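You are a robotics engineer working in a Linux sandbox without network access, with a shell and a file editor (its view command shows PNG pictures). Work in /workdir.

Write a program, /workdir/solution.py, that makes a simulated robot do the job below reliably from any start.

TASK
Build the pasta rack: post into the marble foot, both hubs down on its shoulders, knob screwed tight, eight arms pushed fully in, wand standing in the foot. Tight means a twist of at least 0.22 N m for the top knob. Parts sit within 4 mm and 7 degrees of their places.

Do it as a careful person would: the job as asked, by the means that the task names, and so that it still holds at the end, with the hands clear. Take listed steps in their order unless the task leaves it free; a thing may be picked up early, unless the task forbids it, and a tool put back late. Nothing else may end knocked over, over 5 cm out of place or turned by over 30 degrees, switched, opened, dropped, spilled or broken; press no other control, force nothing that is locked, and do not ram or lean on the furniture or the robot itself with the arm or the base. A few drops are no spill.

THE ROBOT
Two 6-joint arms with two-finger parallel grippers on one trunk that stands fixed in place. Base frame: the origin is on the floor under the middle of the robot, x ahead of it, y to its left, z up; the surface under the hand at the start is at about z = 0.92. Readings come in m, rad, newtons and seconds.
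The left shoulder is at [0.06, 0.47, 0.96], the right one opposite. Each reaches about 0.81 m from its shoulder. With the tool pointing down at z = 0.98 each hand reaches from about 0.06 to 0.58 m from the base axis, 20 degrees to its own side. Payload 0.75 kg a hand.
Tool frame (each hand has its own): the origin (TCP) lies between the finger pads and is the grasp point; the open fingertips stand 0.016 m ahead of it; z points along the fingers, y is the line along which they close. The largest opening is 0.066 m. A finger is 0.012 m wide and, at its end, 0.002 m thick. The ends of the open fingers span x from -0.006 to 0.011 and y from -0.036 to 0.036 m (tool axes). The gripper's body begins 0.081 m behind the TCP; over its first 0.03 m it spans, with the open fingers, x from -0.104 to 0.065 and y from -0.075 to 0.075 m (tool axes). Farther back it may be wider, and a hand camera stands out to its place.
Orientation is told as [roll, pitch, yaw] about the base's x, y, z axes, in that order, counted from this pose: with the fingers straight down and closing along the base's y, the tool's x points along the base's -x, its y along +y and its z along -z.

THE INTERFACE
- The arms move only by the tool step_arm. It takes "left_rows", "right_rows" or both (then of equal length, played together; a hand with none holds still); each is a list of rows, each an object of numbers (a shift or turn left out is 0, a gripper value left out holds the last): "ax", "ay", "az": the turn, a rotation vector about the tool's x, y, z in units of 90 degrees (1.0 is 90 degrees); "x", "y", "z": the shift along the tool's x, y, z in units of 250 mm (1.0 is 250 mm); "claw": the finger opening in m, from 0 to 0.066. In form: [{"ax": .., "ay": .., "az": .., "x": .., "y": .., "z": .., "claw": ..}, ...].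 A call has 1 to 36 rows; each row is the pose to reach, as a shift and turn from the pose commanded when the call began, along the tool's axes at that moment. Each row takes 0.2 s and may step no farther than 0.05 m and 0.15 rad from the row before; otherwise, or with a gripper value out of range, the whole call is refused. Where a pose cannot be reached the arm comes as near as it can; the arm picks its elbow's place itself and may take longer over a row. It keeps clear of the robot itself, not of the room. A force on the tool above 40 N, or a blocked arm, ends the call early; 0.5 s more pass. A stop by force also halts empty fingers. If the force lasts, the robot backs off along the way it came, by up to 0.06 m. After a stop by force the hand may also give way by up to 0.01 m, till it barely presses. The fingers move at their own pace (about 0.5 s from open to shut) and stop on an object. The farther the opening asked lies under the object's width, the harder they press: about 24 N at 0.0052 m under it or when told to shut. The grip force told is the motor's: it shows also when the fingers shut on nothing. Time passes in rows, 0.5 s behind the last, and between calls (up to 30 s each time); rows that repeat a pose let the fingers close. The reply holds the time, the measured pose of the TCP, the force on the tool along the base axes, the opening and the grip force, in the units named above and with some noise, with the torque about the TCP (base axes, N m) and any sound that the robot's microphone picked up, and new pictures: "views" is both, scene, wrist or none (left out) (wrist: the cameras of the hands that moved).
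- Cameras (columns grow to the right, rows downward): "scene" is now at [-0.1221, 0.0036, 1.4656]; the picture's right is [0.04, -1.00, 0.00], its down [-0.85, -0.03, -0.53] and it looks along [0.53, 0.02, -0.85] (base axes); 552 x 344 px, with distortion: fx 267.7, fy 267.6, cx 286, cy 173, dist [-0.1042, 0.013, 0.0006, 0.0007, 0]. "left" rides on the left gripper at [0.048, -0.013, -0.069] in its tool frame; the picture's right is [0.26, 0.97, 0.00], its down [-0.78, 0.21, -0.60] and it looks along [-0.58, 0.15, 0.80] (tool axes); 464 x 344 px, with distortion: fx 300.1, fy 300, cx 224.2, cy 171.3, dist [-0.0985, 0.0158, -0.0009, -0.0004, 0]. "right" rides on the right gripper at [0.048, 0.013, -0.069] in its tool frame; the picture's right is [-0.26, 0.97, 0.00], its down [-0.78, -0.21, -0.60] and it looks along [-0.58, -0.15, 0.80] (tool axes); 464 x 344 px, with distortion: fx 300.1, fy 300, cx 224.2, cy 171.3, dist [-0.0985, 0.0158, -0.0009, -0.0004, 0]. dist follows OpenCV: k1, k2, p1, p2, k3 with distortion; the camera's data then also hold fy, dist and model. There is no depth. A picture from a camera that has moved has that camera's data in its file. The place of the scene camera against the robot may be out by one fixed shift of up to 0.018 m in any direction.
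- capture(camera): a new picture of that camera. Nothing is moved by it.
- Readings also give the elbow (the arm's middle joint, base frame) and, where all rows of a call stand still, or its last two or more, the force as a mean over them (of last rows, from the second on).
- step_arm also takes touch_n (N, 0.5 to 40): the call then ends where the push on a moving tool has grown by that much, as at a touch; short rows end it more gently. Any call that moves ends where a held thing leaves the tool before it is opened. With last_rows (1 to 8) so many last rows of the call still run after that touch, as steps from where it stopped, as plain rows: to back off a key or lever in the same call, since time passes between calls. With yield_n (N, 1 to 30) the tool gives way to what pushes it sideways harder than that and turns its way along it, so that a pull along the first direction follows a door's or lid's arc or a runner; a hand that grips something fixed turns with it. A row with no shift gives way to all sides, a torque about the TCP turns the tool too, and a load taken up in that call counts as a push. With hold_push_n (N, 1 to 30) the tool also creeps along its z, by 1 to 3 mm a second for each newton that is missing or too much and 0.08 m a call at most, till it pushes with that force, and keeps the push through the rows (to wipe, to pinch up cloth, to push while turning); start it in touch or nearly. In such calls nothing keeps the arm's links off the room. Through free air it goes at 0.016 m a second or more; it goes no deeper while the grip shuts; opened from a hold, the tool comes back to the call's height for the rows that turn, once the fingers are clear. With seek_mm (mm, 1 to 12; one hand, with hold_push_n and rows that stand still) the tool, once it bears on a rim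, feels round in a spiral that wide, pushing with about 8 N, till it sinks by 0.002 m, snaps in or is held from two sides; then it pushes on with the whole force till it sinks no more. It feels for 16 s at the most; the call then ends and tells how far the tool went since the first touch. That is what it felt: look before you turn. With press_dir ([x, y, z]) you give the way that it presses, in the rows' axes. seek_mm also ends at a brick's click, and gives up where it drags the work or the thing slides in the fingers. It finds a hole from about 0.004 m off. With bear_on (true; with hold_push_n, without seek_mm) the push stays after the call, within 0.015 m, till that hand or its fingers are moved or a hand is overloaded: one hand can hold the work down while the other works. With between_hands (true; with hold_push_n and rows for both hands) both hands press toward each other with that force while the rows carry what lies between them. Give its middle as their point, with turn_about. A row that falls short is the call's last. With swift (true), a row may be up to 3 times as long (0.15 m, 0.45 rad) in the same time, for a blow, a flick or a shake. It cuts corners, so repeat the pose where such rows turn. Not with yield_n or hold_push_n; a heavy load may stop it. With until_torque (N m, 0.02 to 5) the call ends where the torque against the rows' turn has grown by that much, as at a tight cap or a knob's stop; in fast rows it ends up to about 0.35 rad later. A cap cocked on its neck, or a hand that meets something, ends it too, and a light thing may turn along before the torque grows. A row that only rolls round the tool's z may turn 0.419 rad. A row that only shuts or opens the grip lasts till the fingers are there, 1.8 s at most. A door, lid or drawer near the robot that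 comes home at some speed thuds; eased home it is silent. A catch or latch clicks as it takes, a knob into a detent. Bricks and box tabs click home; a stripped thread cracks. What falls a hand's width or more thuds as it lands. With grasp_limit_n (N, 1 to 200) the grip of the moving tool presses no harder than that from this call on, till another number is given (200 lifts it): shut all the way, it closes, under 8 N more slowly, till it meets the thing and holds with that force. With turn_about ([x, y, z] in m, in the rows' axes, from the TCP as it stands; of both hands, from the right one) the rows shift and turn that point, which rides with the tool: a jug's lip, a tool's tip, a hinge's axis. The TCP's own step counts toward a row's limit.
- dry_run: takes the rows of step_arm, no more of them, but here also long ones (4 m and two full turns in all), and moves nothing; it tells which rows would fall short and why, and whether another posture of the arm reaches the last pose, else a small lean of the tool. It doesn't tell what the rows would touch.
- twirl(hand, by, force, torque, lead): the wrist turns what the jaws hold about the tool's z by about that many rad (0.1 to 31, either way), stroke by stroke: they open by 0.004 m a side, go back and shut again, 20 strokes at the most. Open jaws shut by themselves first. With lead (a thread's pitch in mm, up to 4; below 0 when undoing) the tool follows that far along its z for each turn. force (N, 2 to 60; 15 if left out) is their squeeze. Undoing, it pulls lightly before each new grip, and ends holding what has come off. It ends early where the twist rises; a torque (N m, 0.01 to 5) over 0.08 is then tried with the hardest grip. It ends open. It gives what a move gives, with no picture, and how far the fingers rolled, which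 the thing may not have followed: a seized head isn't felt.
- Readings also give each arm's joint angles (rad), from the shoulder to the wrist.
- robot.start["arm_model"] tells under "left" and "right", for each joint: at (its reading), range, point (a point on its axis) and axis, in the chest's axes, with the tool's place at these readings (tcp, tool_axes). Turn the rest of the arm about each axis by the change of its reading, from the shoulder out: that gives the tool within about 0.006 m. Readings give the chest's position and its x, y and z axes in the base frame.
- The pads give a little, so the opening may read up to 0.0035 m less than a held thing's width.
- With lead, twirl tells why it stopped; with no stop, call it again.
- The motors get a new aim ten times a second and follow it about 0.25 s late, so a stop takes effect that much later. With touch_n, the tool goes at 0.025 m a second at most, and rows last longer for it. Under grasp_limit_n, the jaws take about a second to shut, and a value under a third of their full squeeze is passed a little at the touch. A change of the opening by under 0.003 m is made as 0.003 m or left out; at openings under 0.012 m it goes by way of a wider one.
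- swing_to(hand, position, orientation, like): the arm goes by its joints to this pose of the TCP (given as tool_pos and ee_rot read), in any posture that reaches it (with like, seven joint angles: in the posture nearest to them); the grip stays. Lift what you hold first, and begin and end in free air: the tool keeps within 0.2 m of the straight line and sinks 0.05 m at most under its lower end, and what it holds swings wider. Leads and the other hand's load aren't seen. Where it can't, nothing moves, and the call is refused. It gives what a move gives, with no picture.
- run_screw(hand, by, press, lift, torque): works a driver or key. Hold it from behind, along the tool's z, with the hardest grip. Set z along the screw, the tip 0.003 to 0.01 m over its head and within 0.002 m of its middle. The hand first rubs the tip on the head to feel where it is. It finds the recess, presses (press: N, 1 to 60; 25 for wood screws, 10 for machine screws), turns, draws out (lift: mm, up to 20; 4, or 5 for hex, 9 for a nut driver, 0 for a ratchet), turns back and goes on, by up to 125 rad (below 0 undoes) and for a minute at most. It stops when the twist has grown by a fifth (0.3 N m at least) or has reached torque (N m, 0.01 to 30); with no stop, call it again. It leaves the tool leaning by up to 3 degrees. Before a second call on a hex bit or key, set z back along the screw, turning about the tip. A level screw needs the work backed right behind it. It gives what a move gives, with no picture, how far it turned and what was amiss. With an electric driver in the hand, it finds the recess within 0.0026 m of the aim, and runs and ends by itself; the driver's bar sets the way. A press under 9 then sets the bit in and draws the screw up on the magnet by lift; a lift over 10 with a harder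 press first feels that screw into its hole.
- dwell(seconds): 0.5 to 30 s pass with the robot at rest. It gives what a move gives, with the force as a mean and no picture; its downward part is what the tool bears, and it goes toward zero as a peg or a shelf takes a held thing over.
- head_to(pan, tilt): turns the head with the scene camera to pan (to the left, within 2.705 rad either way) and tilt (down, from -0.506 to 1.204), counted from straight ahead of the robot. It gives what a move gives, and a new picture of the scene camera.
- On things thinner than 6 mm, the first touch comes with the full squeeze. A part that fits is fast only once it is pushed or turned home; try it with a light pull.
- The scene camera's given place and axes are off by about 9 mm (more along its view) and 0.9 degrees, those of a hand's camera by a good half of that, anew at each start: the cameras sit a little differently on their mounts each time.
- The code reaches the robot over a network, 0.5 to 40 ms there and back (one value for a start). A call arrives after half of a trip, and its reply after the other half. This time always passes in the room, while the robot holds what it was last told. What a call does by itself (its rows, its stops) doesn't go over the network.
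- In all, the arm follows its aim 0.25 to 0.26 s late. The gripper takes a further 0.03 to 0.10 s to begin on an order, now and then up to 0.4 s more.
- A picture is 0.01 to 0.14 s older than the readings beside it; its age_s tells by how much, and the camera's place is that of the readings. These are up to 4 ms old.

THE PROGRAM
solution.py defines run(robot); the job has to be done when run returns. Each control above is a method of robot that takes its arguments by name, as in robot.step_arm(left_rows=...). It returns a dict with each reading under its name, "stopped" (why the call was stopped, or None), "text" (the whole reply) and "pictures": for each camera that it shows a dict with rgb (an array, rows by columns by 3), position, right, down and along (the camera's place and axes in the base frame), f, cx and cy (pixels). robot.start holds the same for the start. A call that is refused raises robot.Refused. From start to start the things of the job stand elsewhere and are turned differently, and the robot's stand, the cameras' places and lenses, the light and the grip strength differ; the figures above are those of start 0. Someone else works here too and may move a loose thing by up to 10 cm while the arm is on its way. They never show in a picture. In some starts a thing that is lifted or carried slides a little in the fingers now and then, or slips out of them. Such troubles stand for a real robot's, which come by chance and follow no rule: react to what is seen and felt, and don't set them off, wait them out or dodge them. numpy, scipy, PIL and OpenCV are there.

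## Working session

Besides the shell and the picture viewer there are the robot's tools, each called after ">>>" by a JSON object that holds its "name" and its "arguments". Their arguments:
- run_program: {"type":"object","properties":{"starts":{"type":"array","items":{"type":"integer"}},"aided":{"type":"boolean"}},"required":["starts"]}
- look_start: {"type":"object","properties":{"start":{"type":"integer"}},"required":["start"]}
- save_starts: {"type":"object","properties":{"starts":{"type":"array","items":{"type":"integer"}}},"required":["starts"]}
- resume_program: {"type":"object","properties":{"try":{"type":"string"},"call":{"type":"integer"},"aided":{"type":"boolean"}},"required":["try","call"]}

Start 0 reads:
clock: 0.0
left_tool_pos: [0.3005, 0.47, 1.1581]
left_ee_rot: [0.002, 0.005, 0.002]
left_wrist_force: [-0.1, 0.8, 0.7]
left_moment: [-0.02, 0.02, 0.06]
left_gripper_width: 0.0659
left_finger_force: 0.1
left_joint angles: [0.002, -0.337, 0.0, 1.587, -0.002, 1.901, 0.002]
left_elbow: [0.0172, 0.4701, 1.2629]
right_tool_pos: [0.2864, -0.2085, 1.1456]
right_ee_rot: [-0.008, 0.007, -0.002]
right_wrist_force: [0.7, 0.3, 0.1]
right_moment: [-0.01, -0.02, 0.0]
right_gripper_width: 0.0659
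right_finger_force: 0.0
right_joint angles: [0.857, 0.005, 0.0, 1.278, 0.0, 1.871, 0.859]
right_elbow: [0.0999, -0.424, 1.2601]
chest position: [-0.0001, 0.0001, 0.9601]
chest axes: [[1.0, -0.0004, 0.0], [0.0004, 1.0, 0.0], [0.0, 0.0, 1.0]]
head pan, tilt: [0.042, 1.014]
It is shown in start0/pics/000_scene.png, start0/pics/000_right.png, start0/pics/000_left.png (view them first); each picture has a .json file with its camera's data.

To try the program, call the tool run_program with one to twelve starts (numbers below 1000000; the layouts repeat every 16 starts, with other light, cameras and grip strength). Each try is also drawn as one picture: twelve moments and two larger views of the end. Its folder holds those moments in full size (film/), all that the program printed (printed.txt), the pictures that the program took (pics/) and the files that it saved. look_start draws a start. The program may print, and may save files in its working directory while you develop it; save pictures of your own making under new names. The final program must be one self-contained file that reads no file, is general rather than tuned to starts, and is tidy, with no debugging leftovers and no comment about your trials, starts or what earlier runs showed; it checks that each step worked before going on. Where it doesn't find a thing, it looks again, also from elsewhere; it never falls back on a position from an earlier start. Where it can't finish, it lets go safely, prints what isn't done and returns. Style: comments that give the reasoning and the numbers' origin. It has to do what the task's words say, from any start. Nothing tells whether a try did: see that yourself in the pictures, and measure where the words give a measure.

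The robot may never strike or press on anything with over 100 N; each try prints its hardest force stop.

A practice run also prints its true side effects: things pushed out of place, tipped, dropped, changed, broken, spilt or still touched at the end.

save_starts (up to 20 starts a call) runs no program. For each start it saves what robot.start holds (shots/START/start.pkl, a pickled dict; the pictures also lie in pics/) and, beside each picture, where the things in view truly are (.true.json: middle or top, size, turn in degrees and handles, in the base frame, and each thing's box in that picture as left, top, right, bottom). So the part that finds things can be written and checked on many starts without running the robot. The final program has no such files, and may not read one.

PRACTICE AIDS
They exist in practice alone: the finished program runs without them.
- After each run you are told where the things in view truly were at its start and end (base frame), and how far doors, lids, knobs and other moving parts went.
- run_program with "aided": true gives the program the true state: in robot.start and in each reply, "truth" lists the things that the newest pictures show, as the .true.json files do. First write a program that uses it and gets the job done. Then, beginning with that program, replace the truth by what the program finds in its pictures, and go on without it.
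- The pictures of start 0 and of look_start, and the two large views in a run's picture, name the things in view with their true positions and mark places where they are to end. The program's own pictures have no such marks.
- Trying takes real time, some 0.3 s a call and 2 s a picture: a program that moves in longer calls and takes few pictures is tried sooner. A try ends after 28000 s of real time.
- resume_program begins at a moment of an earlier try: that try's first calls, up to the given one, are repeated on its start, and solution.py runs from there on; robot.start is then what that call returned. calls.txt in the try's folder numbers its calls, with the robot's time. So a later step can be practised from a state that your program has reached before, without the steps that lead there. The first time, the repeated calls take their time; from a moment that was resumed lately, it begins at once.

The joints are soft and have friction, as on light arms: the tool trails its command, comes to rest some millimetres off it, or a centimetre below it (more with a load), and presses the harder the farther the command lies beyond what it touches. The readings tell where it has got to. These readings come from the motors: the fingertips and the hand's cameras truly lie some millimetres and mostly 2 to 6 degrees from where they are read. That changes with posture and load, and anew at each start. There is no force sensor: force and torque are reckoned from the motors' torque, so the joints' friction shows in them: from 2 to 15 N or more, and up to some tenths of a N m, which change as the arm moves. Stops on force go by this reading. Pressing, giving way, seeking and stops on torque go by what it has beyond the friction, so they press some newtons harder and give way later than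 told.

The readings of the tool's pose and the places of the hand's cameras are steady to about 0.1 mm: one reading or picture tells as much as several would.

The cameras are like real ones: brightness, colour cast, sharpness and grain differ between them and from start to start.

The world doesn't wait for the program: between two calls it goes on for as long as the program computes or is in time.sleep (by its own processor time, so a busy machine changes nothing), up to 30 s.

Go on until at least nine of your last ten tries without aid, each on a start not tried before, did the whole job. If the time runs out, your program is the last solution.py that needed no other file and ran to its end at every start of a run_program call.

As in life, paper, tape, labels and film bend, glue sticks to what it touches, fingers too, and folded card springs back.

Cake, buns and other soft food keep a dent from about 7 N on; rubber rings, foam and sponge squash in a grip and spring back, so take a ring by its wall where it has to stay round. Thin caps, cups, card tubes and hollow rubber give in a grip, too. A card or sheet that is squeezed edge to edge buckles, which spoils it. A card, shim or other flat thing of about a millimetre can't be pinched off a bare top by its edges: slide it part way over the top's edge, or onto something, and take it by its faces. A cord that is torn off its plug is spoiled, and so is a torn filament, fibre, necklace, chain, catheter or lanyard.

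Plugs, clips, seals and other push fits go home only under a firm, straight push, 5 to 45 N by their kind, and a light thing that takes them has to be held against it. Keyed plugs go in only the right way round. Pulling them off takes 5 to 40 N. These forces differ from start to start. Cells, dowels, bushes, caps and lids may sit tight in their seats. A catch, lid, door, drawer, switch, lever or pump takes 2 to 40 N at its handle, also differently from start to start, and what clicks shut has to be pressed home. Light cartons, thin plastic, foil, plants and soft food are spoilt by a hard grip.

```bash
cd /workdir; ls -laR . | head -50; cat start0/pics/*.json; nproc; free -g; python3 -c "import cv2, scipy, numpy; print(cv2.__version__, scipy.__version__, numpy.__version__)"; pip list 2>/dev/null
```

```text
.:
total 16
drwxr-xr-x  4 agent agent 4096 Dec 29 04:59 .
drwxr-xr-x 22 root  root  4096 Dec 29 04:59 ..
drwxr-xr-x  2 agent agent 4096 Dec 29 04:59 pics
drwxr-xr-x  3 agent agent 4096 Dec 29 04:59 start0

./pics:
total 8
drwxr-xr-x 2 agent agent 4096 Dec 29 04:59 .
drwxr-xr-x 4 agent agent 4096 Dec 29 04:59 ..

./start0:
total 12
drwxr-xr-x 3 agent agent 4096 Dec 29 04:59 .
drwxr-xr-x 4 agent agent 4096 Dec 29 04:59 ..
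drwxr-xr-x 2 agent agent 4096 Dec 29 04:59 pics

./start0/pics:
total 776
drwxr-xr-x 2 agent agent   4096 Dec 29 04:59 .
drwxr-xr-x 3 agent agent   4096 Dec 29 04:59 ..
-rw-r--r-- 1 agent agent    274 Jan  1  1970 000_left.json
-rw-r--r-- 1 agent agent 213022 Jan  1  1970 000_left.png
-rw-r--r-- 1 agent agent    280 Jan  1  1970 000_right.json
-rw-r--r-- 1 agent agent 251682 Jan  1  1970 000_right.png
-rw-r--r-- 1 agent agent    276 Jan  1  1970 000_scene.json
-rw-r--r-- 1 agent agent 300991 Jan  1  1970 000_scene.png
{"position": [0.2532, 0.4577, 1.228], "right": [-0.2575, 0.9662, 0.0014], "down": [0.779, 0.2068, 0.592], "along": [0.5718, 0.1535, -0.806], "f": 300.1, "cx": 224.2, "cy": 171.3, "fy": 300.0, "dist": [-0.0985, 0.0158, -0.0009, -0.0004, 0], "model": "radial", "age_s": 0.025}{"position": [0.2387, -0.1951, 1.2154], "right": [0.2576, 0.9662, -0.0113], "down": [0.7795, -0.2009, 0.5933], "along": [0.571, -0.1616, -0.8049], "f": 300.1, "cx": 224.2, "cy": 171.3, "fy": 300.0, "dist": [-0.0985, 0.0158, -0.0009, -0.0004, 0], "model": "radial", "age_s": 0.022}{"position": [-0.1221, 0.0036, 1.4656], "right": [0.0407, -0.9992, 0.0], "down": [-0.8487, -0.0346, -0.5278], "along": [0.5273, 0.0215, -0.8494], "f": 267.7, "cx": 286.0, "cy": 173.0, "fy": 267.6, "dist": [-0.1042, 0.013, 0.0006, 0.0007, 0], "model": "radial", "age_s": 0.031}2
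               total        used        free      shared  buff/cache   available
Mem:               3           0           3           0           0           3
Swap:              0           0           0
4.12.0 1.16.1 2.3.5
```

View /workdir/start0/pics/000_scene.png

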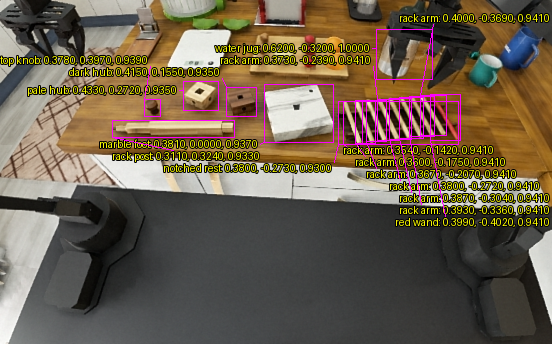

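View /workdir/start0/pics/000_right.png

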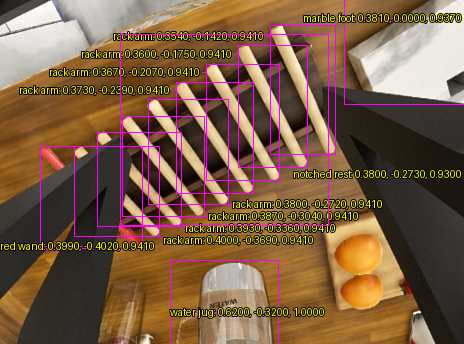

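View /workdir/start0/pics/000_left.png

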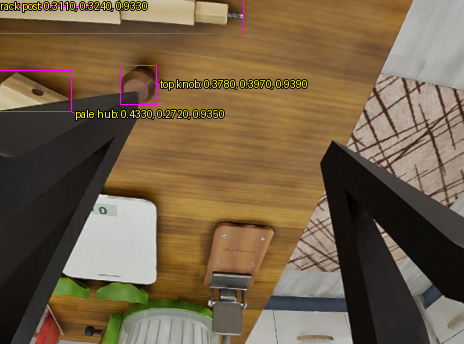

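>>> {"name": "save_starts", "arguments": {"starts": [0,1,2,3,4,5,6,7,8,9,10,11,12,13,14,15]}}

```text
shots/0: start.pkl, pics/000_scene.true.json, pics/000_right.true.json, pics/000_left.true.json
shots/1: start.pkl, pics/000_scene.true.json, pics/000_right.true.json, pics/000_left.true.json
shots/2: start.pkl, pics/000_scene.true.json, pics/000_right.true.json, pics/000_left.true.json
shots/3: start.pkl, pics/000_scene.true.json, pics/000_right.true.json, pics/000_left.true.json
shots/4: start.pkl, pics/000_scene.true.json, pics/000_right.true.json, pics/000_left.true.json
shots/5: start.pkl, pics/000_scene.true.json, pics/000_right.true.json, pics/000_left.true.json
shots/6: start.pkl, pics/000_scene.true.json, pics/000_right.true.json, pics/000_left.true.json
shots/7: start.pkl, pics/000_scene.true.json, pics/000_right.true.json, pics/000_left.true.json
shots/8: start.pkl, pics/000_scene.true.json, pics/000_right.true.json, pics/000_left.true.json
shots/9: start.pkl, pics/000_scene.true.json, pics/000_right.true.json, pics/000_left.true.json
shots/10: start.pkl, pics/000_scene.true.json, pics/000_right.true.json, pics/000_left.true.json
shots/11: start.pkl, pics/000_scene.true.json, pics/000_right.true.json, pics/000_left.true.json
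shots/12: start.pkl, pics/000_scene.true.json, pics/000_right.true.json, pics/000_left.true.json
shots/13: start.pkl, pics/000_scene.true.json, pics/000_right.true.json, pics/000_left.true.json
shots/14: start.pkl, pics/000_scene.true.json, pics/000_right.true.json, pics/000_left.true.json
shots/15: start.pkl, pics/000_scene.true.json, pics/000_right.true.json, pics/000_left.true.json
```

>>> {"name": "look_start", "arguments": {"start": 1}}

```text
clock: 0.0
left_tool_pos: [0.3004, 0.4694, 1.158]
left_ee_rot: [0.0, 0.007, 0.0]
left_wrist_force: [0.3, 0.6, -0.6]
left_moment: [0.01, -0.04, 0.01]
left_gripper_width: 0.0661
left_finger_force: 0.1
left_joint angles: [0.002, -0.337, 0.0, 1.587, 0.0, 1.899, 0.002]
left_elbow: [0.0169, 0.47, 1.263]
right_tool_pos: [0.3478, -0.3361, 1.1454]
right_ee_rot: [-0.005, 0.009, 0.0]
right_wrist_force: [-0.7, -0.8, -0.4]
right_moment: [-0.02, 0.01, 0.0]
right_gripper_width: 0.0661
right_finger_force: 0.0
right_joint angles: [0.436, -0.096, 0.0, 1.393, -0.002, 1.854, 0.435]
right_elbow: [0.0882, -0.457, 1.2639]
chest position: [-0.0001, 0.0001, 0.9599]
chest axes: [[1.0, 0.0, 0.0], [0.0, 1.0, 0.0], [0.0, 0.0, 1.0]]
head pan, tilt: [0.014, 0.635]
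pictures: runs/002_start1/pics/000_scene.png, runs/002_start1/pics/000_right.png, runs/002_start1/pics/000_left.png
```

```bash
cd /workdir; cat shots/0/pics/000_scene.true.json; echo; python3 -c "
import pickle
d=pickle.load(open('shots/0/start.pkl','rb'))
for k,v in d.items():
    if k=='pictures':
        for c,p in v.items():
            print(c,{a:(b if a!='rgb' else b.shape) for a,b in p.items()})
    else: print(k,repr(v))
"; ls -R runs shots/0; cat runs/002_start1/pics/*.json
```

```text
{"time_s": 0.0, "things": [{"name": "marble foot", "centre": [0.381, 0.0, 0.937], "size": [0.15, 0.15, 0.035], "yaw": 16.0, "tilt": 0, "foot_top_z": [0.92, 0.955], "box": [264, 84, 333, 142]}, {"name": "rack post", "centre": [0.311, 0.324, 0.933], "size": [0.026, 0.026, 0.328], "yaw": 93.0, "tilt": 90, "foot_top_z": [0.92, 0.946], "box": [112, 120, 234, 137]}, {"name": "pale hub", "centre": [0.433, 0.272, 0.935], "size": [0.064, 0.064, 0.03], "yaw": 66.0, "tilt": 0, "foot_top_z": [0.92, 0.95], "box": [183, 81, 218, 110]}, {"name": "dark hub", "centre": [0.415, 0.155, 0.935], "size": [0.064, 0.064, 0.03], "yaw": -67.0, "tilt": 0, "foot_top_z": [0.92, 0.95], "box": [226, 87, 256, 116]}, {"name": "rack arm", "centre": [0.354, -0.142, 0.941], "size": [0.14, 0.011, 0.011], "yaw": 12.0, "tilt": 14, "foot_top_z": [0.935, 0.948], "box": [343, 101, 362, 144]}, {"name": "rack arm", "centre": [0.36, -0.175, 0.941], "size": [0.14, 0.011, 0.011], "yaw": 12.0, "tilt": 14, "foot_top_z": [0.935, 0.948], "box": [355, 100, 375, 143]}, {"name": "rack arm", "centre": [0.367, -0.207, 0.941], "size": [0.14, 0.011, 0.011], "yaw": 12.0, "tilt": 14, "foot_top_z": [0.935, 0.948], "box": [366, 100, 386, 141]}, {"name": "rack arm", "centre": [0.373, -0.239, 0.941], "size": [0.14, 0.011, 0.011], "yaw": 12.0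, "tilt": 14, "foot_top_z": [0.935, 0.948], "box": [377, 99, 399, 140]}, {"name": "rack arm", "centre": [0.38, -0.272, 0.941], "size": [0.14, 0.011, 0.011], "yaw": 12.0, "tilt": 14, "foot_top_z": [0.935, 0.948], "box": [389, 98, 411, 139]}, {"name": "rack arm", "centre": [0.387, -0.304, 0.941], "size": [0.14, 0.011, 0.011], "yaw": 12.0, "tilt": 14, "foot_top_z": [0.935, 0.948], "box": [399, 97, 423, 138]}, {"name": "rack arm", "centre": [0.393, -0.336, 0.941], "size": [0.14, 0.011, 0.011], "yaw": 12.0, "tilt": 14, "foot_top_z": [0.935, 0.948], "box": [409, 96, 434, 136]}, {"name": "rack arm", "centre": [0.4, -0.369, 0.941], "size": [0.14, 0.011, 0.011], "yaw": 12.0, "tilt": 14, "foot_top_z": [0.935, 0.948], "box": [420, 95, 446, 135]}, {"name": "red wand", "centre": [0.399, -0.402, 0.941], "size": [0.014, 0.014, 0.165], "yaw": -78.0, "tilt": 90, "foot_top_z": [0.932, 0.949], "box": [430, 94, 460, 140]}, {"name": "top knob", "centre": [0.378, 0.397, 0.939], "size": [0.034, 0.034, 0.038], "yaw": 126.0, "tilt": 0, "foot_top_z": [0.92, 0.958], "box": [144, 99, 160, 116]}, {"name": "notched rest", "centre": [0.38, -0.273, 0.93], "size": [0.31, 0.1, 0.021], "yaw": -78.0, "tilt": 0, "foot_top_z": [0.92, 0.941], "box": [338, 101, 458, 144]}, {"name": "water jug", "centre": [0.62, -0.32, 1.0], "size": [0.145, 0.1, 0.16], "yaw": -90.0, "tilt": 0, "foot_top_z": [0.92, 1.08], "box": [376, 29, 432, 79]}]}
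stopped None
text 'clock: 0.0\nleft_tool_pos: [0.3005, 0.47, 1.1581]\nleft_ee_rot: [0.002, 0.005, 0.002]\nleft_wrist_force: [-0.1, 0.8, 0.7]\nleft_moment: [-0.02, 0.02, 0.06]\nleft_gripper_width: 0.0659\nleft_finger_force: 0.1\nleft_joint angles: [0.002, -0.337, 0.0, 1.587, -0.002, 1.901, 0.002]\nleft_elbow: [0.0172, 0.4701, 1.2629]\nright_tool_pos: [0.2864, -0.2085, 1.1456]\nright_ee_rot: [-0.008, 0.007, -0.002]\nright_wrist_force: [0.7, 0.3, 0.1]\nright_moment: [-0.01, -0.02, 0.0]\nright_gripper_width: 0.0659\nright_finger_force: 0.0\nright_joint angles: [0.857, 0.005, 0.0, 1.278, 0.0, 1.871, 0.859]\nright_elbow: [0.0999, -0.424, 1.2601]\nchest position: [-0.0001, 0.0001, 0.9601]\nchest axes: [[1.0, -0.0004, 0.0], [0.0004, 1.0, 0.0], [0.0, 0.0, 1.0]]\nhead pan, tilt: [0.042, 1.014]'
clock 0.0
left_tool_pos [0.3005, 0.47, 1.1581]
left_ee_rot [0.002, 0.005, 0.002]
left_wrist_force [-0.1, 0.8, 0.7]
left_moment [-0.02, 0.02, 0.06]
left_gripper_width 0.0659
left_finger_force 0.1
left_joint angles [0.002, -0.337, 0.0, 1.587, -0.002, 1.901, 0.002]
left_elbow [0.0172, 0.4701, 1.2629]
right_tool_pos [0.2864, -0.2085, 1.1456]
right_ee_rot [-0.008, 0.007, -0.002]
right_wrist_force [0.7, 0.3, 0.1]
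right_moment [-0.01, -0.02, 0.0]
right_gripper_width 0.0659
right_finger_force 0.0
right_joint angles [0.857, 0.005, 0.0, 1.278, 0.0, 1.871, 0.859]
right_elbow [0.0999, -0.424, 1.2601]
chest position [-0.0001, 0.0001, 0.9601]
chest axes [[1.0, -0.0004, 0.0], [0.0004, 1.0, 0.0], [0.0, 0.0, 1.0]]
head pan, tilt [0.042, 1.014]
scene {'position': array([-0.1221,  0.0036,  1.4656]), 'right': array([ 0.0407, -0.9992,  0.    ]), 'down': array([-0.8487, -0.0346, -0.5278]), 'along': array([ 0.5273,  0.0215, -0.8494]), 'f': 267.7, 'cx': 286.0, 'cy': 173.0, 'fy': 267.6, 'dist': array([-0.1042,  0.013 ,  0.0006,  0.0007,  0.    ]), 'model': 'radial', 'age_s': 0.031, 'rgb': (344, 552, 3)}
right {'position': array([ 0.2387, -0.1951,  1.2154]), 'right': array([ 0.2576,  0.9662, -0.0113]), 'down': array([ 0.7795, -0.2009,  0.5933]), 'along': array([ 0.571 , -0.1616, -0.8049]), 'f': 300.1, 'cx': 224.2, 'cy': 171.3, 'fy': 300.0, 'dist': array([-0.0985,  0.0158, -0.0009, -0.0004,  0.    ]), 'model': 'radial', 'age_s': 0.022, 'rgb': (344, 464, 3)}
left {'position': array([0.2532, 0.4577, 1.228 ]), 'right': array([-0.2575,  0.9662,  0.0014]), 'down': array([0.779 , 0.2068, 0.592 ]), 'along': array([ 0.5718,  0.1535, -0.806 ]), 'f': 300.1, 'cx': 224.2, 'cy': 171.3, 'fy': 300.0, 'dist': array([-0.0985,  0.0158, -0.0009, -0.0004,  0.    ]), 'model': 'radial', 'age_s': 0.025, 'rgb': (344, 464, 3)}
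arm_model {'left': {'at': [0.00122, -0.33772, 0.0, 1.58581, -0.00122, 1.89997, 0.0014], 'range': [[-3.05433, 3.05433], [-1.81514, 1.22173], [0.0, 0.0], [0.03491, 3.10669], [-3.05433, 3.05433], [-1.8326, 2.19911], [-3.05433, 3.05433]], 'point': [[0.06, 0.47, -0.0481], [0.06, 0.47, 0.0], [0.06, 0.47, 0.0], [0.0168, 0.4701, 0.3028], [0.2065, 0.4698, 0.3662], [0.3013, 0.4697, 0.3979], [0.3006, 0.4698, 0.2932]], 'axis': [[0.0, 0.0, -1.0], [0.0012, 1.0, 0.0], [0.0, 0.0, 0.0], [0.0012, 1.0, 0.0], [-0.9484, 0.0012, -0.3171], [0.0008, 1.0, 0.0011], [0.0065, -0.0012, 1.0]], 'slides': [False, False, False, False, False, False, False], 'tcp': [0.3001, 0.4699, 0.1982], 'tool_axes': [[-1.0, -0.0014, 0.0057], [-0.0014, 1.0, 0.0012], [-0.0057, 0.0012, -1.0]]}, 'right': {'at': [0.85748, 0.00454, 0.0, 1.27706, 0.0, 1.87099, 0.85888], 'range': [[-3.05433, 3.05433], [-1.81514, 1.22173], [0.0, 0.0], [0.03491, 3.10669], [-3.05433, 3.05433], [-1.8326, 2.19911], [-3.05433, 3.05433]], 'point': [[0.06, -0.47, -0.048], [0.06, -0.47, 0.0], [0.06, -0.47, 0.0], [0.0999, -0.4239, 0.2997], [0.2253, -0.279, 0.3568], [0.288, -0.2065, 0.3853], [0.2872, -0.2074, 0.2805]], 'axis': [[0.0, 0.0, 1.0], [-0.7562, 0.6543, 0.0], [0.0, 0.0, 0.0], [-0.7562, 0.6543, 0.0], [0.6271, 0.7248, 0.2852], [-0.7562, 0.6543, 0.0], [-0.0073, -0.0084, -0.9999]], 'slides': [False, False, False, False, False, False, False], 'tcp': [0.2866, -0.2082, 0.1855], 'tool_axes': [[-1.0, 0.0021, 0.0065], [0.0021, 1.0, -0.0084], [-0.0065, -0.0084, -0.9999]]}}
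runs:
002_start1

runs/002_start1:
pics

runs/002_start1/pics:
000_left.json
000_left.png
000_right.json
000_right.png
000_scene.json
000_scene.png

shots/0:
pics
start.pkl

shots/0/pics:
000_left.json
000_left.png
000_left.true.json
000_right.json
000_right.png
000_right.true.json
000_scene.json
000_scene.png
000_scene.true.json
{"position": [0.2535, 0.4576, 1.2281], "right": [-0.2556, 0.9667, 0.0015], "down": [0.7798, 0.2052, 0.5914], "along": [0.5715, 0.1523, -0.8063], "f": 300.1, "cx": 224.2, "cy": 171.3, "fy": 300.0, "dist": [-0.0985, 0.0158, -0.0009, -0.0004, 0], "model": "radial", "age_s": 0.113}{"position": [0.3003, -0.3232, 1.2154], "right": [0.2561, 0.9666, -0.008], "down": [0.7807, -0.202, 0.5914], "along": [0.57, -0.1577, -0.8064], "f": 300.1, "cx": 224.2, "cy": 171.3, "fy": 300.0, "dist": [-0.0985, 0.0158, -0.0009, -0.0004, 0], "model": "radial", "age_s": 0.113}{"position": [-0.095, 0.0014, 1.5034], "right": [0.0133, -0.9999, 0.0], "down": [-0.5934, -0.0079, -0.8049], "along": [0.8048, 0.0107, -0.5934], "f": 294.8, "cx": 286.0, "cy": 173.0, "fy": 294.8, "dist": [-0.1042, 0.013, 0.0006, 0.0007, 0], "model": "radial", "age_s": 0.095}
```

View /workdir/runs/002_start1/pics/000_scene.png

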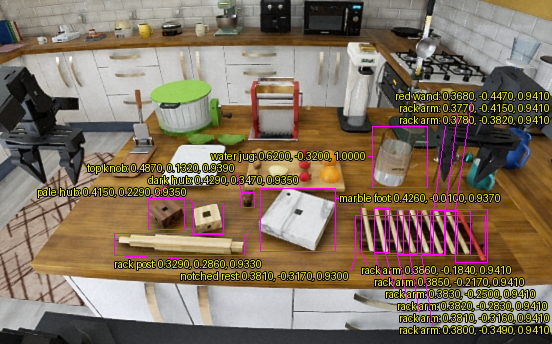

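```bash
cd /workdir; mkdir -p tmp; cat > tmp/a.py <<'E'
import json,pickle,cv2,numpy as np
ims=[]
for s in range(16):
    t=json.load(open(f'shots/{s}/pics/000_scene.true.json'))['things']
    d=pickle.load(open(f'shots/{s}/start.pkl','rb'))
    print('start',s,'head',d['head pan, tilt'],'L',d['left_tool_pos'],'R',d['right_tool_pos'],'chest',d['chest position'], 'f',d['pictures']['scene']['f'],d['pictures']['left']['f'],d['pictures']['right']['f'])
    n=0
    for o in t:
        if o['name']=='rack arm':
            n+=1
            if n>1: continue
        print('   ',o['name'],o['centre'],o['size'],o['yaw'],o['tilt'],o['foot_top_z'],{k:v for k,v in o.items() if k not in('name','centre','size','yaw','tilt','foot_top_z','box')})
    ims.append(d['pictures']['scene']['rgb'][...,::-1])
for k in range(2):
    rows=[np.hstack(ims[k*8+i*2:k*8+i*2+2]) for i in range(4)]
    cv2.imwrite(f'tmp/all{k}.png',np.vstack(rows))
E
python3 tmp/a.py
```

```text
start 0 head [0.042, 1.014] L [0.3005, 0.47, 1.1581] R [0.2864, -0.2085, 1.1456] chest [-0.0001, 0.0001, 0.9601] f 267.7 300.1 300.1
    marble foot [0.381, 0.0, 0.937] [0.15, 0.15, 0.035] 16.0 0 [0.92, 0.955] {}
    rack post [0.311, 0.324, 0.933] [0.026, 0.026, 0.328] 93.0 90 [0.92, 0.946] {}
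    pale hub [0.433, 0.272, 0.935] [0.064, 0.064, 0.03] 66.0 0 [0.92, 0.95] {}
    dark hub [0.415, 0.155, 0.935] [0.064, 0.064, 0.03] -67.0 0 [0.92, 0.95] {}
    rack arm [0.354, -0.142, 0.941] [0.14, 0.011, 0.011] 12.0 14 [0.935, 0.948] {}
    red wand [0.399, -0.402, 0.941] [0.014, 0.014, 0.165] -78.0 90 [0.932, 0.949] {}
    top knob [0.378, 0.397, 0.939] [0.034, 0.034, 0.038] 126.0 0 [0.92, 0.958] {}
    notched rest [0.38, -0.273, 0.93] [0.31, 0.1, 0.021] -78.0 0 [0.92, 0.941] {}
    water jug [0.62, -0.32, 1.0] [0.145, 0.1, 0.16] -90.0 0 [0.92, 1.08] {}
start 1 head [0.014, 0.635] L [0.3004, 0.4694, 1.158] R [0.3478, -0.3361, 1.1454] chest [-0.0001, 0.0001, 0.9599] f 294.8 300.1 300.1
    marble foot [0.426, -0.01, 0.937] [0.15, 0.15, 0.035] 66.0 0 [0.92, 0.955] {}
    rack post [0.329, 0.286, 0.933] [0.026, 0.026, 0.328] 88.0 90 [0.92, 0.946] {}
    pale hub [0.415, 0.229, 0.935] [0.064, 0.064, 0.03] 22.0 0 [0.92, 0.95] {}
    dark hub [0.429, 0.347, 0.935] [0.064, 0.064, 0.03] 53.0 0 [0.92, 0.95] {}
    rack arm [0.386, -0.184, 0.941] [0.14, 0.011, 0.011] -2.0 14 [0.935, 0.948] {}
    red wand [0.368, -0.447, 0.941] [0.014, 0.014, 0.165] -92.0 90 [0.932, 0.949] {}
    top knob [0.487, 0.132, 0.939] [0.034, 0.034, 0.038] -75.0 0 [0.92, 0.958] {}
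    notched rest [0.381, -0.317, 0.93] [0.31, 0.1, 0.021] -92.0 0 [0.92, 0.941] {}
    water jug [0.62, -0.32, 1.0] [0.145, 0.1, 0.16] -90.0 0 [0.92, 1.08] {}
start 2 head [-0.082, 0.62] L [0.3969, 0.4702, 1.1392] R [0.3052, -0.2867, 1.145] chest [-0.0001, -0.0001, 0.9601] f 279.9 300.1 300.1
    marble foot [0.43, -0.031, 0.937] [0.15, 0.15, 0.035] -97.0 0 [0.92, 0.955] {}
    rack post [0.34, 0.305, 0.933] [0.026, 0.026, 0.328] 91.0 90 [0.92, 0.946] {}
    pale hub [0.533, 0.289, 0.935] [0.064, 0.064, 0.03] 118.0 0 [0.92, 0.95] {}
    dark hub [0.452, 0.123, 0.935] [0.064, 0.064, 0.03] -26.0 0 [0.92, 0.95] {}
    rack arm [0.44, -0.158, 0.941] [0.14, 0.011, 0.011] 5.0 14 [0.935, 0.948] {}
    red wand [0.454, -0.422, 0.941] [0.014, 0.014, 0.165] -85.0 90 [0.932, 0.949] {}
    top knob [0.4, 0.45, 0.939] [0.034, 0.034, 0.038] -165.0 0 [0.92, 0.958] {}
    notched rest [0.451, -0.291, 0.93] [0.31, 0.1, 0.021] -85.0 0 [0.92, 0.941] {}
    water jug [0.67, -0.32, 1.0] [0.145, 0.1, 0.16] -90.0 0 [0.92, 1.08] {}
start 3 head [-0.019, 0.831] L [0.3008, 0.4696, 1.1577] R [0.2694, -0.2299, 1.1457] chest [-0.0001, 0.0002, 0.96] f 330.6 300.1 300.1
    marble foot [0.398, -0.013, 0.937] [0.15, 0.15, 0.035] 94.0 0 [0.92, 0.955] {}
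    rack post [0.297, 0.311, 0.933] [0.026, 0.026, 0.328] 93.0 90 [0.92, 0.946] {}
    pale hub [0.384, 0.218, 0.935] [0.064, 0.064, 0.03] -87.0 0 [0.92, 0.95] {}
    dark hub [0.488, 0.145, 0.935] [0.064, 0.064, 0.03] -85.0 0 [0.92, 0.95] {}
    rack arm [0.327, -0.145, 0.941] [0.14, 0.011, 0.011] 14.0 14 [0.935, 0.948] {}
    red wand [0.383, -0.403, 0.941] [0.014, 0.014, 0.165] -76.0 90 [0.932, 0.949] {}
    top knob [0.407, 0.318, 0.939] [0.034, 0.034, 0.038] -77.0 0 [0.92, 0.958] {}
    notched rest [0.359, -0.274, 0.93] [0.31, 0.1, 0.021] -76.0 0 [0.92, 0.941] {}
    water jug [0.62, -0.32, 1.0] [0.145, 0.1, 0.16] -90.0 0 [0.92, 1.08] {}
start 4 head [-0.035, 0.668] L [0.3012, 0.4702, 1.1837] R [0.2914, -0.3008, 1.1882] chest [0.0001, 0.0, 0.9599] f 299.5 300.1 300.1
    marble foot [0.379, 0.002, 0.937] [0.15, 0.15, 0.035] 97.0 0 [0.92, 0.955] {}
    rack post [0.319, 0.319, 0.933] [0.026, 0.026, 0.328] 85.0 90 [0.92, 0.946] {}
    pale hub [0.486, 0.302, 0.935] [0.064, 0.064, 0.03] 163.0 0 [0.92, 0.95] {}
    dark hub [0.482, 0.173, 0.935] [0.064, 0.064, 0.03] -100.0 0 [0.92, 0.95] {}
    rack arm [0.38, -0.155, 0.941] [0.14, 0.011, 0.011] 7.0 14 [0.935, 0.948] {}
    red wand [0.405, -0.418, 0.941] [0.014, 0.014, 0.165] -83.0 90 [0.932, 0.949] {}
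    top knob [0.43, 0.398, 0.939] [0.034, 0.034, 0.038] -128.0 0 [0.92, 0.958] {}
    notched rest [0.396, -0.287, 0.93] [0.31, 0.1, 0.021] -83.0 0 [0.92, 0.941] {}
    water jug [0.62, -0.32, 1.0] [0.145, 0.1, 0.16] -90.0 0 [0.92, 1.08] {}
start 5 head [0.045, 0.651] L [0.3006, 0.47, 1.1581] R [0.347, -0.3733, 1.1465] chest [-0.0001, -0.0002, 0.9601] f 295.3 300.1 300.1
    marble foot [0.403, 0.007, 0.937] [0.15, 0.15, 0.035] -155.0 0 [0.92, 0.955] {}
    rack post [0.289, 0.315, 0.933] [0.026, 0.026, 0.328] 88.0 90 [0.92, 0.946] {}
    pale hub [0.473, 0.335, 0.935] [0.064, 0.064, 0.03] 13.0 0 [0.92, 0.95] {}
    dark hub [0.383, 0.193, 0.935] [0.064, 0.064, 0.03] 69.0 0 [0.92, 0.95] {}
    rack arm [0.419, -0.201, 0.941] [0.14, 0.011, 0.011] -5.0 14 [0.935, 0.948] {}
    red wand [0.388, -0.463, 0.941] [0.014, 0.014, 0.165] -95.0 90 [0.932, 0.949] {}
    top knob [0.476, 0.436, 0.939] [0.034, 0.034, 0.038] -114.0 0 [0.92, 0.958] {}
    notched rest [0.407, -0.334, 0.93] [0.31, 0.1, 0.021] -95.0 0 [0.92, 0.941] {}
    tumbler [0.58, -0.46, 0.968] [0.068, 0.068, 0.095] 176.0 0 [0.92, 1.015] {}
start 6 head [0.152, 0.908] L [0.3006, 0.4705, 1.1573] R [0.2809, -0.216, 1.1456] chest [0.0001, -0.0, 0.9602] f 279.5 300.1 300.1
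    marble foot [0.42, 0.0, 0.937] [0.15, 0.15, 0.035] 86.0 0 [0.92, 0.955] {}
    rack post [0.3, 0.23, 0.933] [0.026, 0.026, 0.328] 91.0 90 [0.92, 0.946] {}
    pale hub [0.432, 0.473, 0.935] [0.064, 0.064, 0.03] 110.0 0 [0.92, 0.95] {}
    dark hub [0.394, 0.289, 0.935] [0.064, 0.064, 0.03] -40.0 0 [0.92, 0.95] {}
    rack arm [0.392, -0.179, 0.941] [0.14, 0.011, 0.011] 1.0 14 [0.935, 0.948] {}
    red wand [0.391, -0.443, 0.941] [0.014, 0.014, 0.165] -89.0 90 [0.932, 0.949] {}
    top knob [0.459, 0.386, 0.939] [0.034, 0.034, 0.038] 163.0 0 [0.92, 0.958] {}
    notched rest [0.395, -0.312, 0.93] [0.31, 0.1, 0.021] -89.0 0 [0.92, 0.941] {}
    water jug [0.62, -0.32, 1.0] [0.145, 0.1, 0.16] -90.0 0 [0.92, 1.08] {}
start 7 head [-0.047, 0.78] L [0.3003, 0.4695, 1.158] R [0.3049, -0.2869, 1.1459] chest [-0.0001, -0.0001, 0.9601] f 312.7 300.1 300.1
    marble foot [0.366, -0.008, 0.937] [0.15, 0.15, 0.035] 102.0 0 [0.92, 0.955] {}
    rack post [0.296, 0.309, 0.933] [0.026, 0.026, 0.328] 88.0 90 [0.92, 0.946] {}
    pale hub [0.387, 0.203, 0.935] [0.064, 0.064, 0.03] -54.0 0 [0.92, 0.95] {}
    dark hub [0.491, 0.185, 0.935] [0.064, 0.064, 0.03] -177.0 0 [0.92, 0.95] {}
    rack arm [0.386, -0.183, 0.941] [0.14, 0.011, 0.011] -10.0 14 [0.935, 0.948] {}
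    red wand [0.335, -0.442, 0.941] [0.014, 0.014, 0.165] -100.0 90 [0.932, 0.949] {}
    top knob [0.494, 0.308, 0.939] [0.034, 0.034, 0.038] -173.0 0 [0.92, 0.958] {}
    notched rest [0.364, -0.315, 0.93] [0.31, 0.1, 0.021] -100.0 0 [0.92, 0.941] {}
    water jug [0.62, -0.32, 1.0] [0.145, 0.1, 0.16] -90.0 0 [0.92, 1.08] {}
start 8 head [0.124, 0.904] L [0.3005, 0.4702, 1.1582] R [0.2723, -0.2264, 1.1449] chest [-0.0001, -0.0002, 0.96] f 335.6 300.1 300.1
    marble foot [0.403, 0.011, 0.937] [0.15, 0.15, 0.035] -69.0 0 [0.92, 0.955] {}
    rack post [0.302, 0.287, 0.933] [0.026, 0.026, 0.328] 91.0 90 [0.92, 0.946] {}
    pale hub [0.432, 0.311, 0.935] [0.064, 0.064, 0.03] -174.0 0 [0.92, 0.95] {}
    dark hub [0.385, 0.193, 0.935] [0.064, 0.064, 0.03] -180.0 0 [0.92, 0.95] {}
    rack arm [0.444, -0.143, 0.941] [0.14, 0.011, 0.011] -2.0 14 [0.935, 0.948] {}
    red wand [0.426, -0.406, 0.941] [0.014, 0.014, 0.165] -92.0 90 [0.932, 0.949] {}
    top knob [0.434, 0.397, 0.939] [0.034, 0.034, 0.038] -131.0 0 [0.92, 0.958] {}
    notched rest [0.439, -0.276, 0.93] [0.31, 0.1, 0.021] -92.0 0 [0.92, 0.941] {}
    water jug [0.62, -0.32, 1.0] [0.145, 0.1, 0.16] -90.0 0 [0.92, 1.08] {}
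start 9 head [-0.068, 0.705] L [0.3006, 0.4698, 1.1577] R [0.2698, -0.2293, 1.1461] chest [0.0001, 0.0001, 0.9599] f 266.1 300.1 300.1
    marble foot [0.415, -0.002, 0.937] [0.15, 0.15, 0.035] -157.0 0 [0.92, 0.955] {}
    rack post [0.296, 0.293, 0.933] [0.026, 0.026, 0.328] 94.0 90 [0.92, 0.946] {}
    pale hub [0.471, 0.302, 0.935] [0.064, 0.064, 0.03] 33.0 0 [0.92, 0.95] {}
    dark hub [0.39, 0.179, 0.935] [0.064, 0.064, 0.03] 103.0 0 [0.92, 0.95] {}
    rack arm [0.363, -0.167, 0.941] [0.14, 0.011, 0.011] -3.0 14 [0.935, 0.948] {}
    red wand [0.341, -0.43, 0.941] [0.014, 0.014, 0.165] -93.0 90 [0.932, 0.949] {}
    top knob [0.401, 0.41, 0.939] [0.034, 0.034, 0.038] 114.0 0 [0.92, 0.958] {}
    notched rest [0.356, -0.3, 0.93] [0.31, 0.1, 0.021] -93.0 0 [0.92, 0.941] {}
    water jug [0.62, -0.32, 1.0] [0.145, 0.1, 0.16] -90.0 0 [0.92, 1.08] {}
start 10 head [0.042, 0.902] L [0.3005, 0.4705, 1.1579] R [0.316, -0.2748, 1.1462] chest [-0.0001, -0.0001, 0.96] f 297.9 300.1 300.1
    marble foot [0.434, -0.027, 0.937] [0.15, 0.15, 0.035] 2.0 0 [0.92, 0.955] {}
    rack post [0.312, 0.305, 0.933] [0.026, 0.026, 0.328] 96.0 90 [0.92, 0.946] {}
    pale hub [0.44, 0.281, 0.935] [0.064, 0.064, 0.03] 150.0 0 [0.92, 0.95] {}
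    dark hub [0.422, 0.17, 0.935] [0.064, 0.064, 0.03] 117.0 0 [0.92, 0.95] {}
    rack arm [0.439, -0.198, 0.941] [0.14, 0.011, 0.011] -13.0 14 [0.935, 0.948] {}
    red wand [0.372, -0.453, 0.941] [0.014, 0.014, 0.165] -103.0 90 [0.932, 0.949] {}
    top knob [0.496, 0.42, 0.939] [0.034, 0.034, 0.038] 4.0 0 [0.92, 0.958] {}
    notched rest [0.409, -0.327, 0.93] [0.31, 0.1, 0.021] -103.0 0 [0.92, 0.941] {}
    water jug [0.62, -0.32, 1.0] [0.145, 0.1, 0.16] -90.0 0 [0.92, 1.08] {}
start 11 head [-0.007, 0.991] L [0.3007, 0.4699, 1.1581] R [0.2789, -0.2189, 1.1449] chest [-0.0001, 0.0, 0.9601] f 317.8 300.1 300.1
    marble foot [0.417, 0.018, 0.937] [0.15, 0.15, 0.035] -106.0 0 [0.92, 0.955] {}
    rack post [0.284, 0.304, 0.933] [0.026, 0.026, 0.328] 90.0 90 [0.92, 0.946] {}
    pale hub [0.451, 0.511, 0.935] [0.064, 0.064, 0.03] -52.0 0 [0.92, 0.95] {}
    dark hub [0.456, 0.208, 0.935] [0.064, 0.064, 0.03] 13.0 0 [0.92, 0.95] {}
    rack arm [0.375, -0.126, 0.941] [0.14, 0.011, 0.011] 7.0 14 [0.935, 0.948] {}
    red wand [0.401, -0.389, 0.941] [0.014, 0.014, 0.165] -83.0 90 [0.932, 0.949] {}
    top knob [0.368, 0.299, 0.939] [0.034, 0.034, 0.038] 79.0 0 [0.92, 0.958] {}
    notched rest [0.392, -0.258, 0.93] [0.31, 0.1, 0.021] -83.0 0 [0.92, 0.941] {}
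    water jug [0.62, -0.32, 1.0] [0.145, 0.1, 0.16] -90.0 0 [0.92, 1.08] {}
start 12 head [-0.024, 0.803] L [0.3004, 0.4703, 1.1581] R [0.2848, -0.2108, 1.1454] chest [-0.0, -0.0, 0.96] f 331.3 300.1 300.1
    marble foot [0.463, -0.024, 0.937] [0.15, 0.15, 0.035] 82.0 0 [0.92, 0.955] {}
    rack post [0.364, 0.266, 0.933] [0.026, 0.026, 0.328] 83.0 90 [0.92, 0.946] {}
    pale hub [0.527, 0.441, 0.935] [0.064, 0.064, 0.03] 54.0 0 [0.92, 0.95] {}
    dark hub [0.458, 0.307, 0.935] [0.064, 0.064, 0.03] 95.0 0 [0.92, 0.95] {}
    rack arm [0.421, -0.219, 0.941] [0.14, 0.011, 0.011] 2.0 14 [0.935, 0.948] {}
    red wand [0.424, -0.483, 0.941] [0.014, 0.014, 0.165] -88.0 90 [0.932, 0.949] {}
    top knob [0.45, 0.133, 0.939] [0.034, 0.034, 0.038] 82.0 0 [0.92, 0.958] {}
    notched rest [0.426, -0.352, 0.93] [0.31, 0.1, 0.021] -88.0 0 [0.92, 0.941] {}
    orange half [0.65, -0.16, 0.951] [0.066, 0.066, 0.03] -168.0 0 [0.936, 0.966] {}
start 13 head [-0.047, 0.75] L [0.3004, 0.4706, 1.1578] R [0.2829, -0.3082, 1.146] chest [0.0001, 0.0002, 0.96] f 321.7 300.1 300.1
    marble foot [0.374, -0.008, 0.937] [0.15, 0.15, 0.035] 50.0 0 [0.92, 0.955] {}
    rack post [0.31, 0.296, 0.933] [0.026, 0.026, 0.328] 91.0 90 [0.92, 0.946] {}
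    pale hub [0.472, 0.341, 0.935] [0.064, 0.064, 0.03] -56.0 0 [0.92, 0.95] {}
    dark hub [0.472, 0.198, 0.935] [0.064, 0.064, 0.03] 172.0 0 [0.92, 0.95] {}
    rack arm [0.337, -0.189, 0.941] [0.14, 0.011, 0.011] 2.0 14 [0.935, 0.948] {}
    red wand [0.338, -0.453, 0.941] [0.014, 0.014, 0.165] -88.0 90 [0.932, 0.949] {}
    top knob [0.619, 0.459, 0.939] [0.034, 0.034, 0.038] -32.0 0 [0.92, 0.958] {}
    notched rest [0.341, -0.322, 0.93] [0.31, 0.1, 0.021] -88.0 0 [0.92, 0.941] {}
    water jug [0.62, -0.32, 1.0] [0.145, 0.1, 0.16] -90.0 0 [0.92, 1.08] {}
start 14 head [-0.101, 0.923] L [0.3968, 0.4695, 1.1393] R [0.2709, -0.2287, 1.1448] chest [0.0, -0.0, 0.9601] f 336.1 300.1 300.1
    marble foot [0.409, -0.043, 0.937] [0.15, 0.15, 0.035] -93.0 0 [0.92, 0.955] {}
    rack post [0.361, 0.233, 0.933] [0.026, 0.026, 0.328] 98.0 90 [0.92, 0.946] {}
    pale hub [0.471, 0.086, 0.935] [0.064, 0.064, 0.03] 93.0 0 [0.92, 0.95] {}
    dark hub [0.496, 0.426, 0.935] [0.064, 0.064, 0.03] -22.0 0 [0.92, 0.95] {}
    rack arm [0.397, -0.217, 0.941] [0.14, 0.011, 0.011] -6.0 14 [0.935, 0.948] {}
    red wand [0.364, -0.479, 0.941] [0.014, 0.014, 0.165] -96.0 90 [0.932, 0.949] {}
    top knob [0.548, 0.174, 0.939] [0.034, 0.034, 0.038] -87.0 0 [0.92, 0.958] {}
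    notched rest [0.384, -0.35, 0.93] [0.31, 0.1, 0.021] -96.0 0 [0.92, 0.941] {}Traceback (most recent call last):
  File "/workdir/tmp/a.py", line 12, in <module>
    print('   ',o['name'],o['centre'],o['size'],o['yaw'],o['tilt'],o['foot_top_z'],{k:v for k,v in o.items() if k not in('name','centre','size','yaw','tilt','foot_top_z','box')})
                                      ~^^^^^^^^
KeyError: 'size'
```

```bash
cd /workdir; python3 - <<'E'
import json,pickle,cv2,numpy as np
ims=[]
for s in range(16):
    t=json.load(open(f'shots/{s}/pics/000_scene.true.json'))['things']
    d=pickle.load(open(f'shots/{s}/start.pkl','rb'))
    if s>=14:
      for o in t: 
        if o['name']!='rack arm': print(s,o)
    ims.append(d['pictures']['scene']['rgb'][...,::-1])
for k in range(2):
    rows=[np.hstack(ims[k*8+i*2:k*8+i*2+2]) for i in range(4)]
    cv2.imwrite(f'tmp/all{k}.png',np.vstack(rows))
E
```

```text
14 {'name': 'marble foot', 'centre': [0.409, -0.043, 0.937], 'size': [0.15, 0.15, 0.035], 'yaw': -93.0, 'tilt': 0, 'foot_top_z': [0.92, 0.955], 'box': [238, 106, 311, 166]}
14 {'name': 'rack post', 'centre': [0.361, 0.233, 0.933], 'size': [0.026, 0.026, 0.328], 'yaw': 98.0, 'tilt': 90, 'foot_top_z': [0.92, 0.946], 'box': [70, 143, 224, 180]}
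14 {'name': 'pale hub', 'centre': [0.471, 0.086, 0.935], 'size': [0.064, 0.064, 0.03], 'yaw': 93.0, 'tilt': 0, 'foot_top_z': [0.92, 0.95], 'box': [202, 106, 233, 137]}
14 {'name': 'dark hub', 'centre': [0.496, 0.426, 0.935], 'size': [0.064, 0.064, 0.03], 'yaw': -22.0, 'tilt': 0, 'foot_top_z': [0.92, 0.95], 'box': [55, 109, 98, 141]}
14 {'name': 'red wand', 'centre': [0.364, -0.479, 0.941], 'size': [0.014, 0.014, 0.165], 'yaw': -96.0, 'tilt': 90, 'foot_top_z': [0.932, 0.949], 'box': [453, 110, 482, 166]}
14 {'name': 'top knob', 'centre': [0.548, 0.174, 0.939], 'size': [0.034, 0.034, 0.038], 'yaw': -87.0, 'tilt': 0, 'foot_top_z': [0.92, 0.958], 'box': [174, 91, 189, 110]}
14 {'name': 'notched rest', 'centre': [0.384, -0.35, 0.93], 'size': [0.31, 0.1, 0.021], 'yaw': -96.0, 'tilt': 0, 'foot_top_z': [0.92, 0.941], 'box': [339, 121, 482, 157]}
14 {'name': 'kitchen scale tare button', 'centre': [0.624, 0.225, 0.939], 'handles': [[0.624, 0.225, 0.941]], 'moves': 'slides', 'axis': [0.0, 0.0, -1.0], 'now': -0.0, 'shut_open': [0.0, 0.002], 'box': [162, 80, 169, 86]}
15 {'name': 'marble foot', 'centre': [0.406, -0.002, 0.937], 'size': [0.15, 0.15, 0.035], 'yaw': -101.0, 'tilt': 0, 'foot_top_z': [0.92, 0.955], 'box': [252, 166, 324, 228]}
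15 {'name': 'rack post', 'centre': [0.34, 0.273, 0.933], 'size': [0.026, 0.026, 0.328], 'yaw': 92.0, 'tilt': 90, 'foot_top_z': [0.92, 0.946], 'box': [103, 207, 243, 227]}
15 {'name': 'pale hub', 'centre': [0.488, 0.448, 0.935], 'size': [0.064, 0.064, 0.03], 'yaw': -124.0, 'tilt': 0, 'foot_top_z': [0.92, 0.95], 'box': [105, 159, 141, 189]}
15 {'name': 'dark hub', 'centre': [0.419, 0.209, 0.935], 'size': [0.064, 0.064, 0.03], 'yaw': 146.0, 'tilt': 0, 'foot_top_z': [0.92, 0.95], 'box': [185, 176, 223, 209]}
15 {'name': 'red wand', 'centre': [0.407, -0.456, 0.941], 'size': [0.014, 0.014, 0.165], 'yaw': -95.0, 'tilt': 90, 'foot_top_z': [0.932, 0.949], 'box': [456, 169, 482, 220]}
15 {'name': 'top knob', 'centre': [0.284, 0.3, 0.939], 'size': [0.034, 0.034, 0.038], 'yaw': 5.0, 'tilt': 0, 'foot_top_z': [0.92, 0.958], 'box': [143, 226, 161, 245]}
15 {'name': 'notched rest', 'centre': [0.425, -0.326, 0.93], 'size': [0.31, 0.1, 0.021], 'yaw': -95.0, 'tilt': 0, 'foot_top_z': [0.92, 0.941], 'box': [354, 174, 483, 213]}
15 {'name': 'water jug', 'centre': [0.62, -0.32, 1.0], 'size': [0.145, 0.1, 0.16], 'yaw': -90.0, 'tilt': 0, 'foot_top_z': [0.92, 1.08], 'box': [370, 91, 428, 157]}
```

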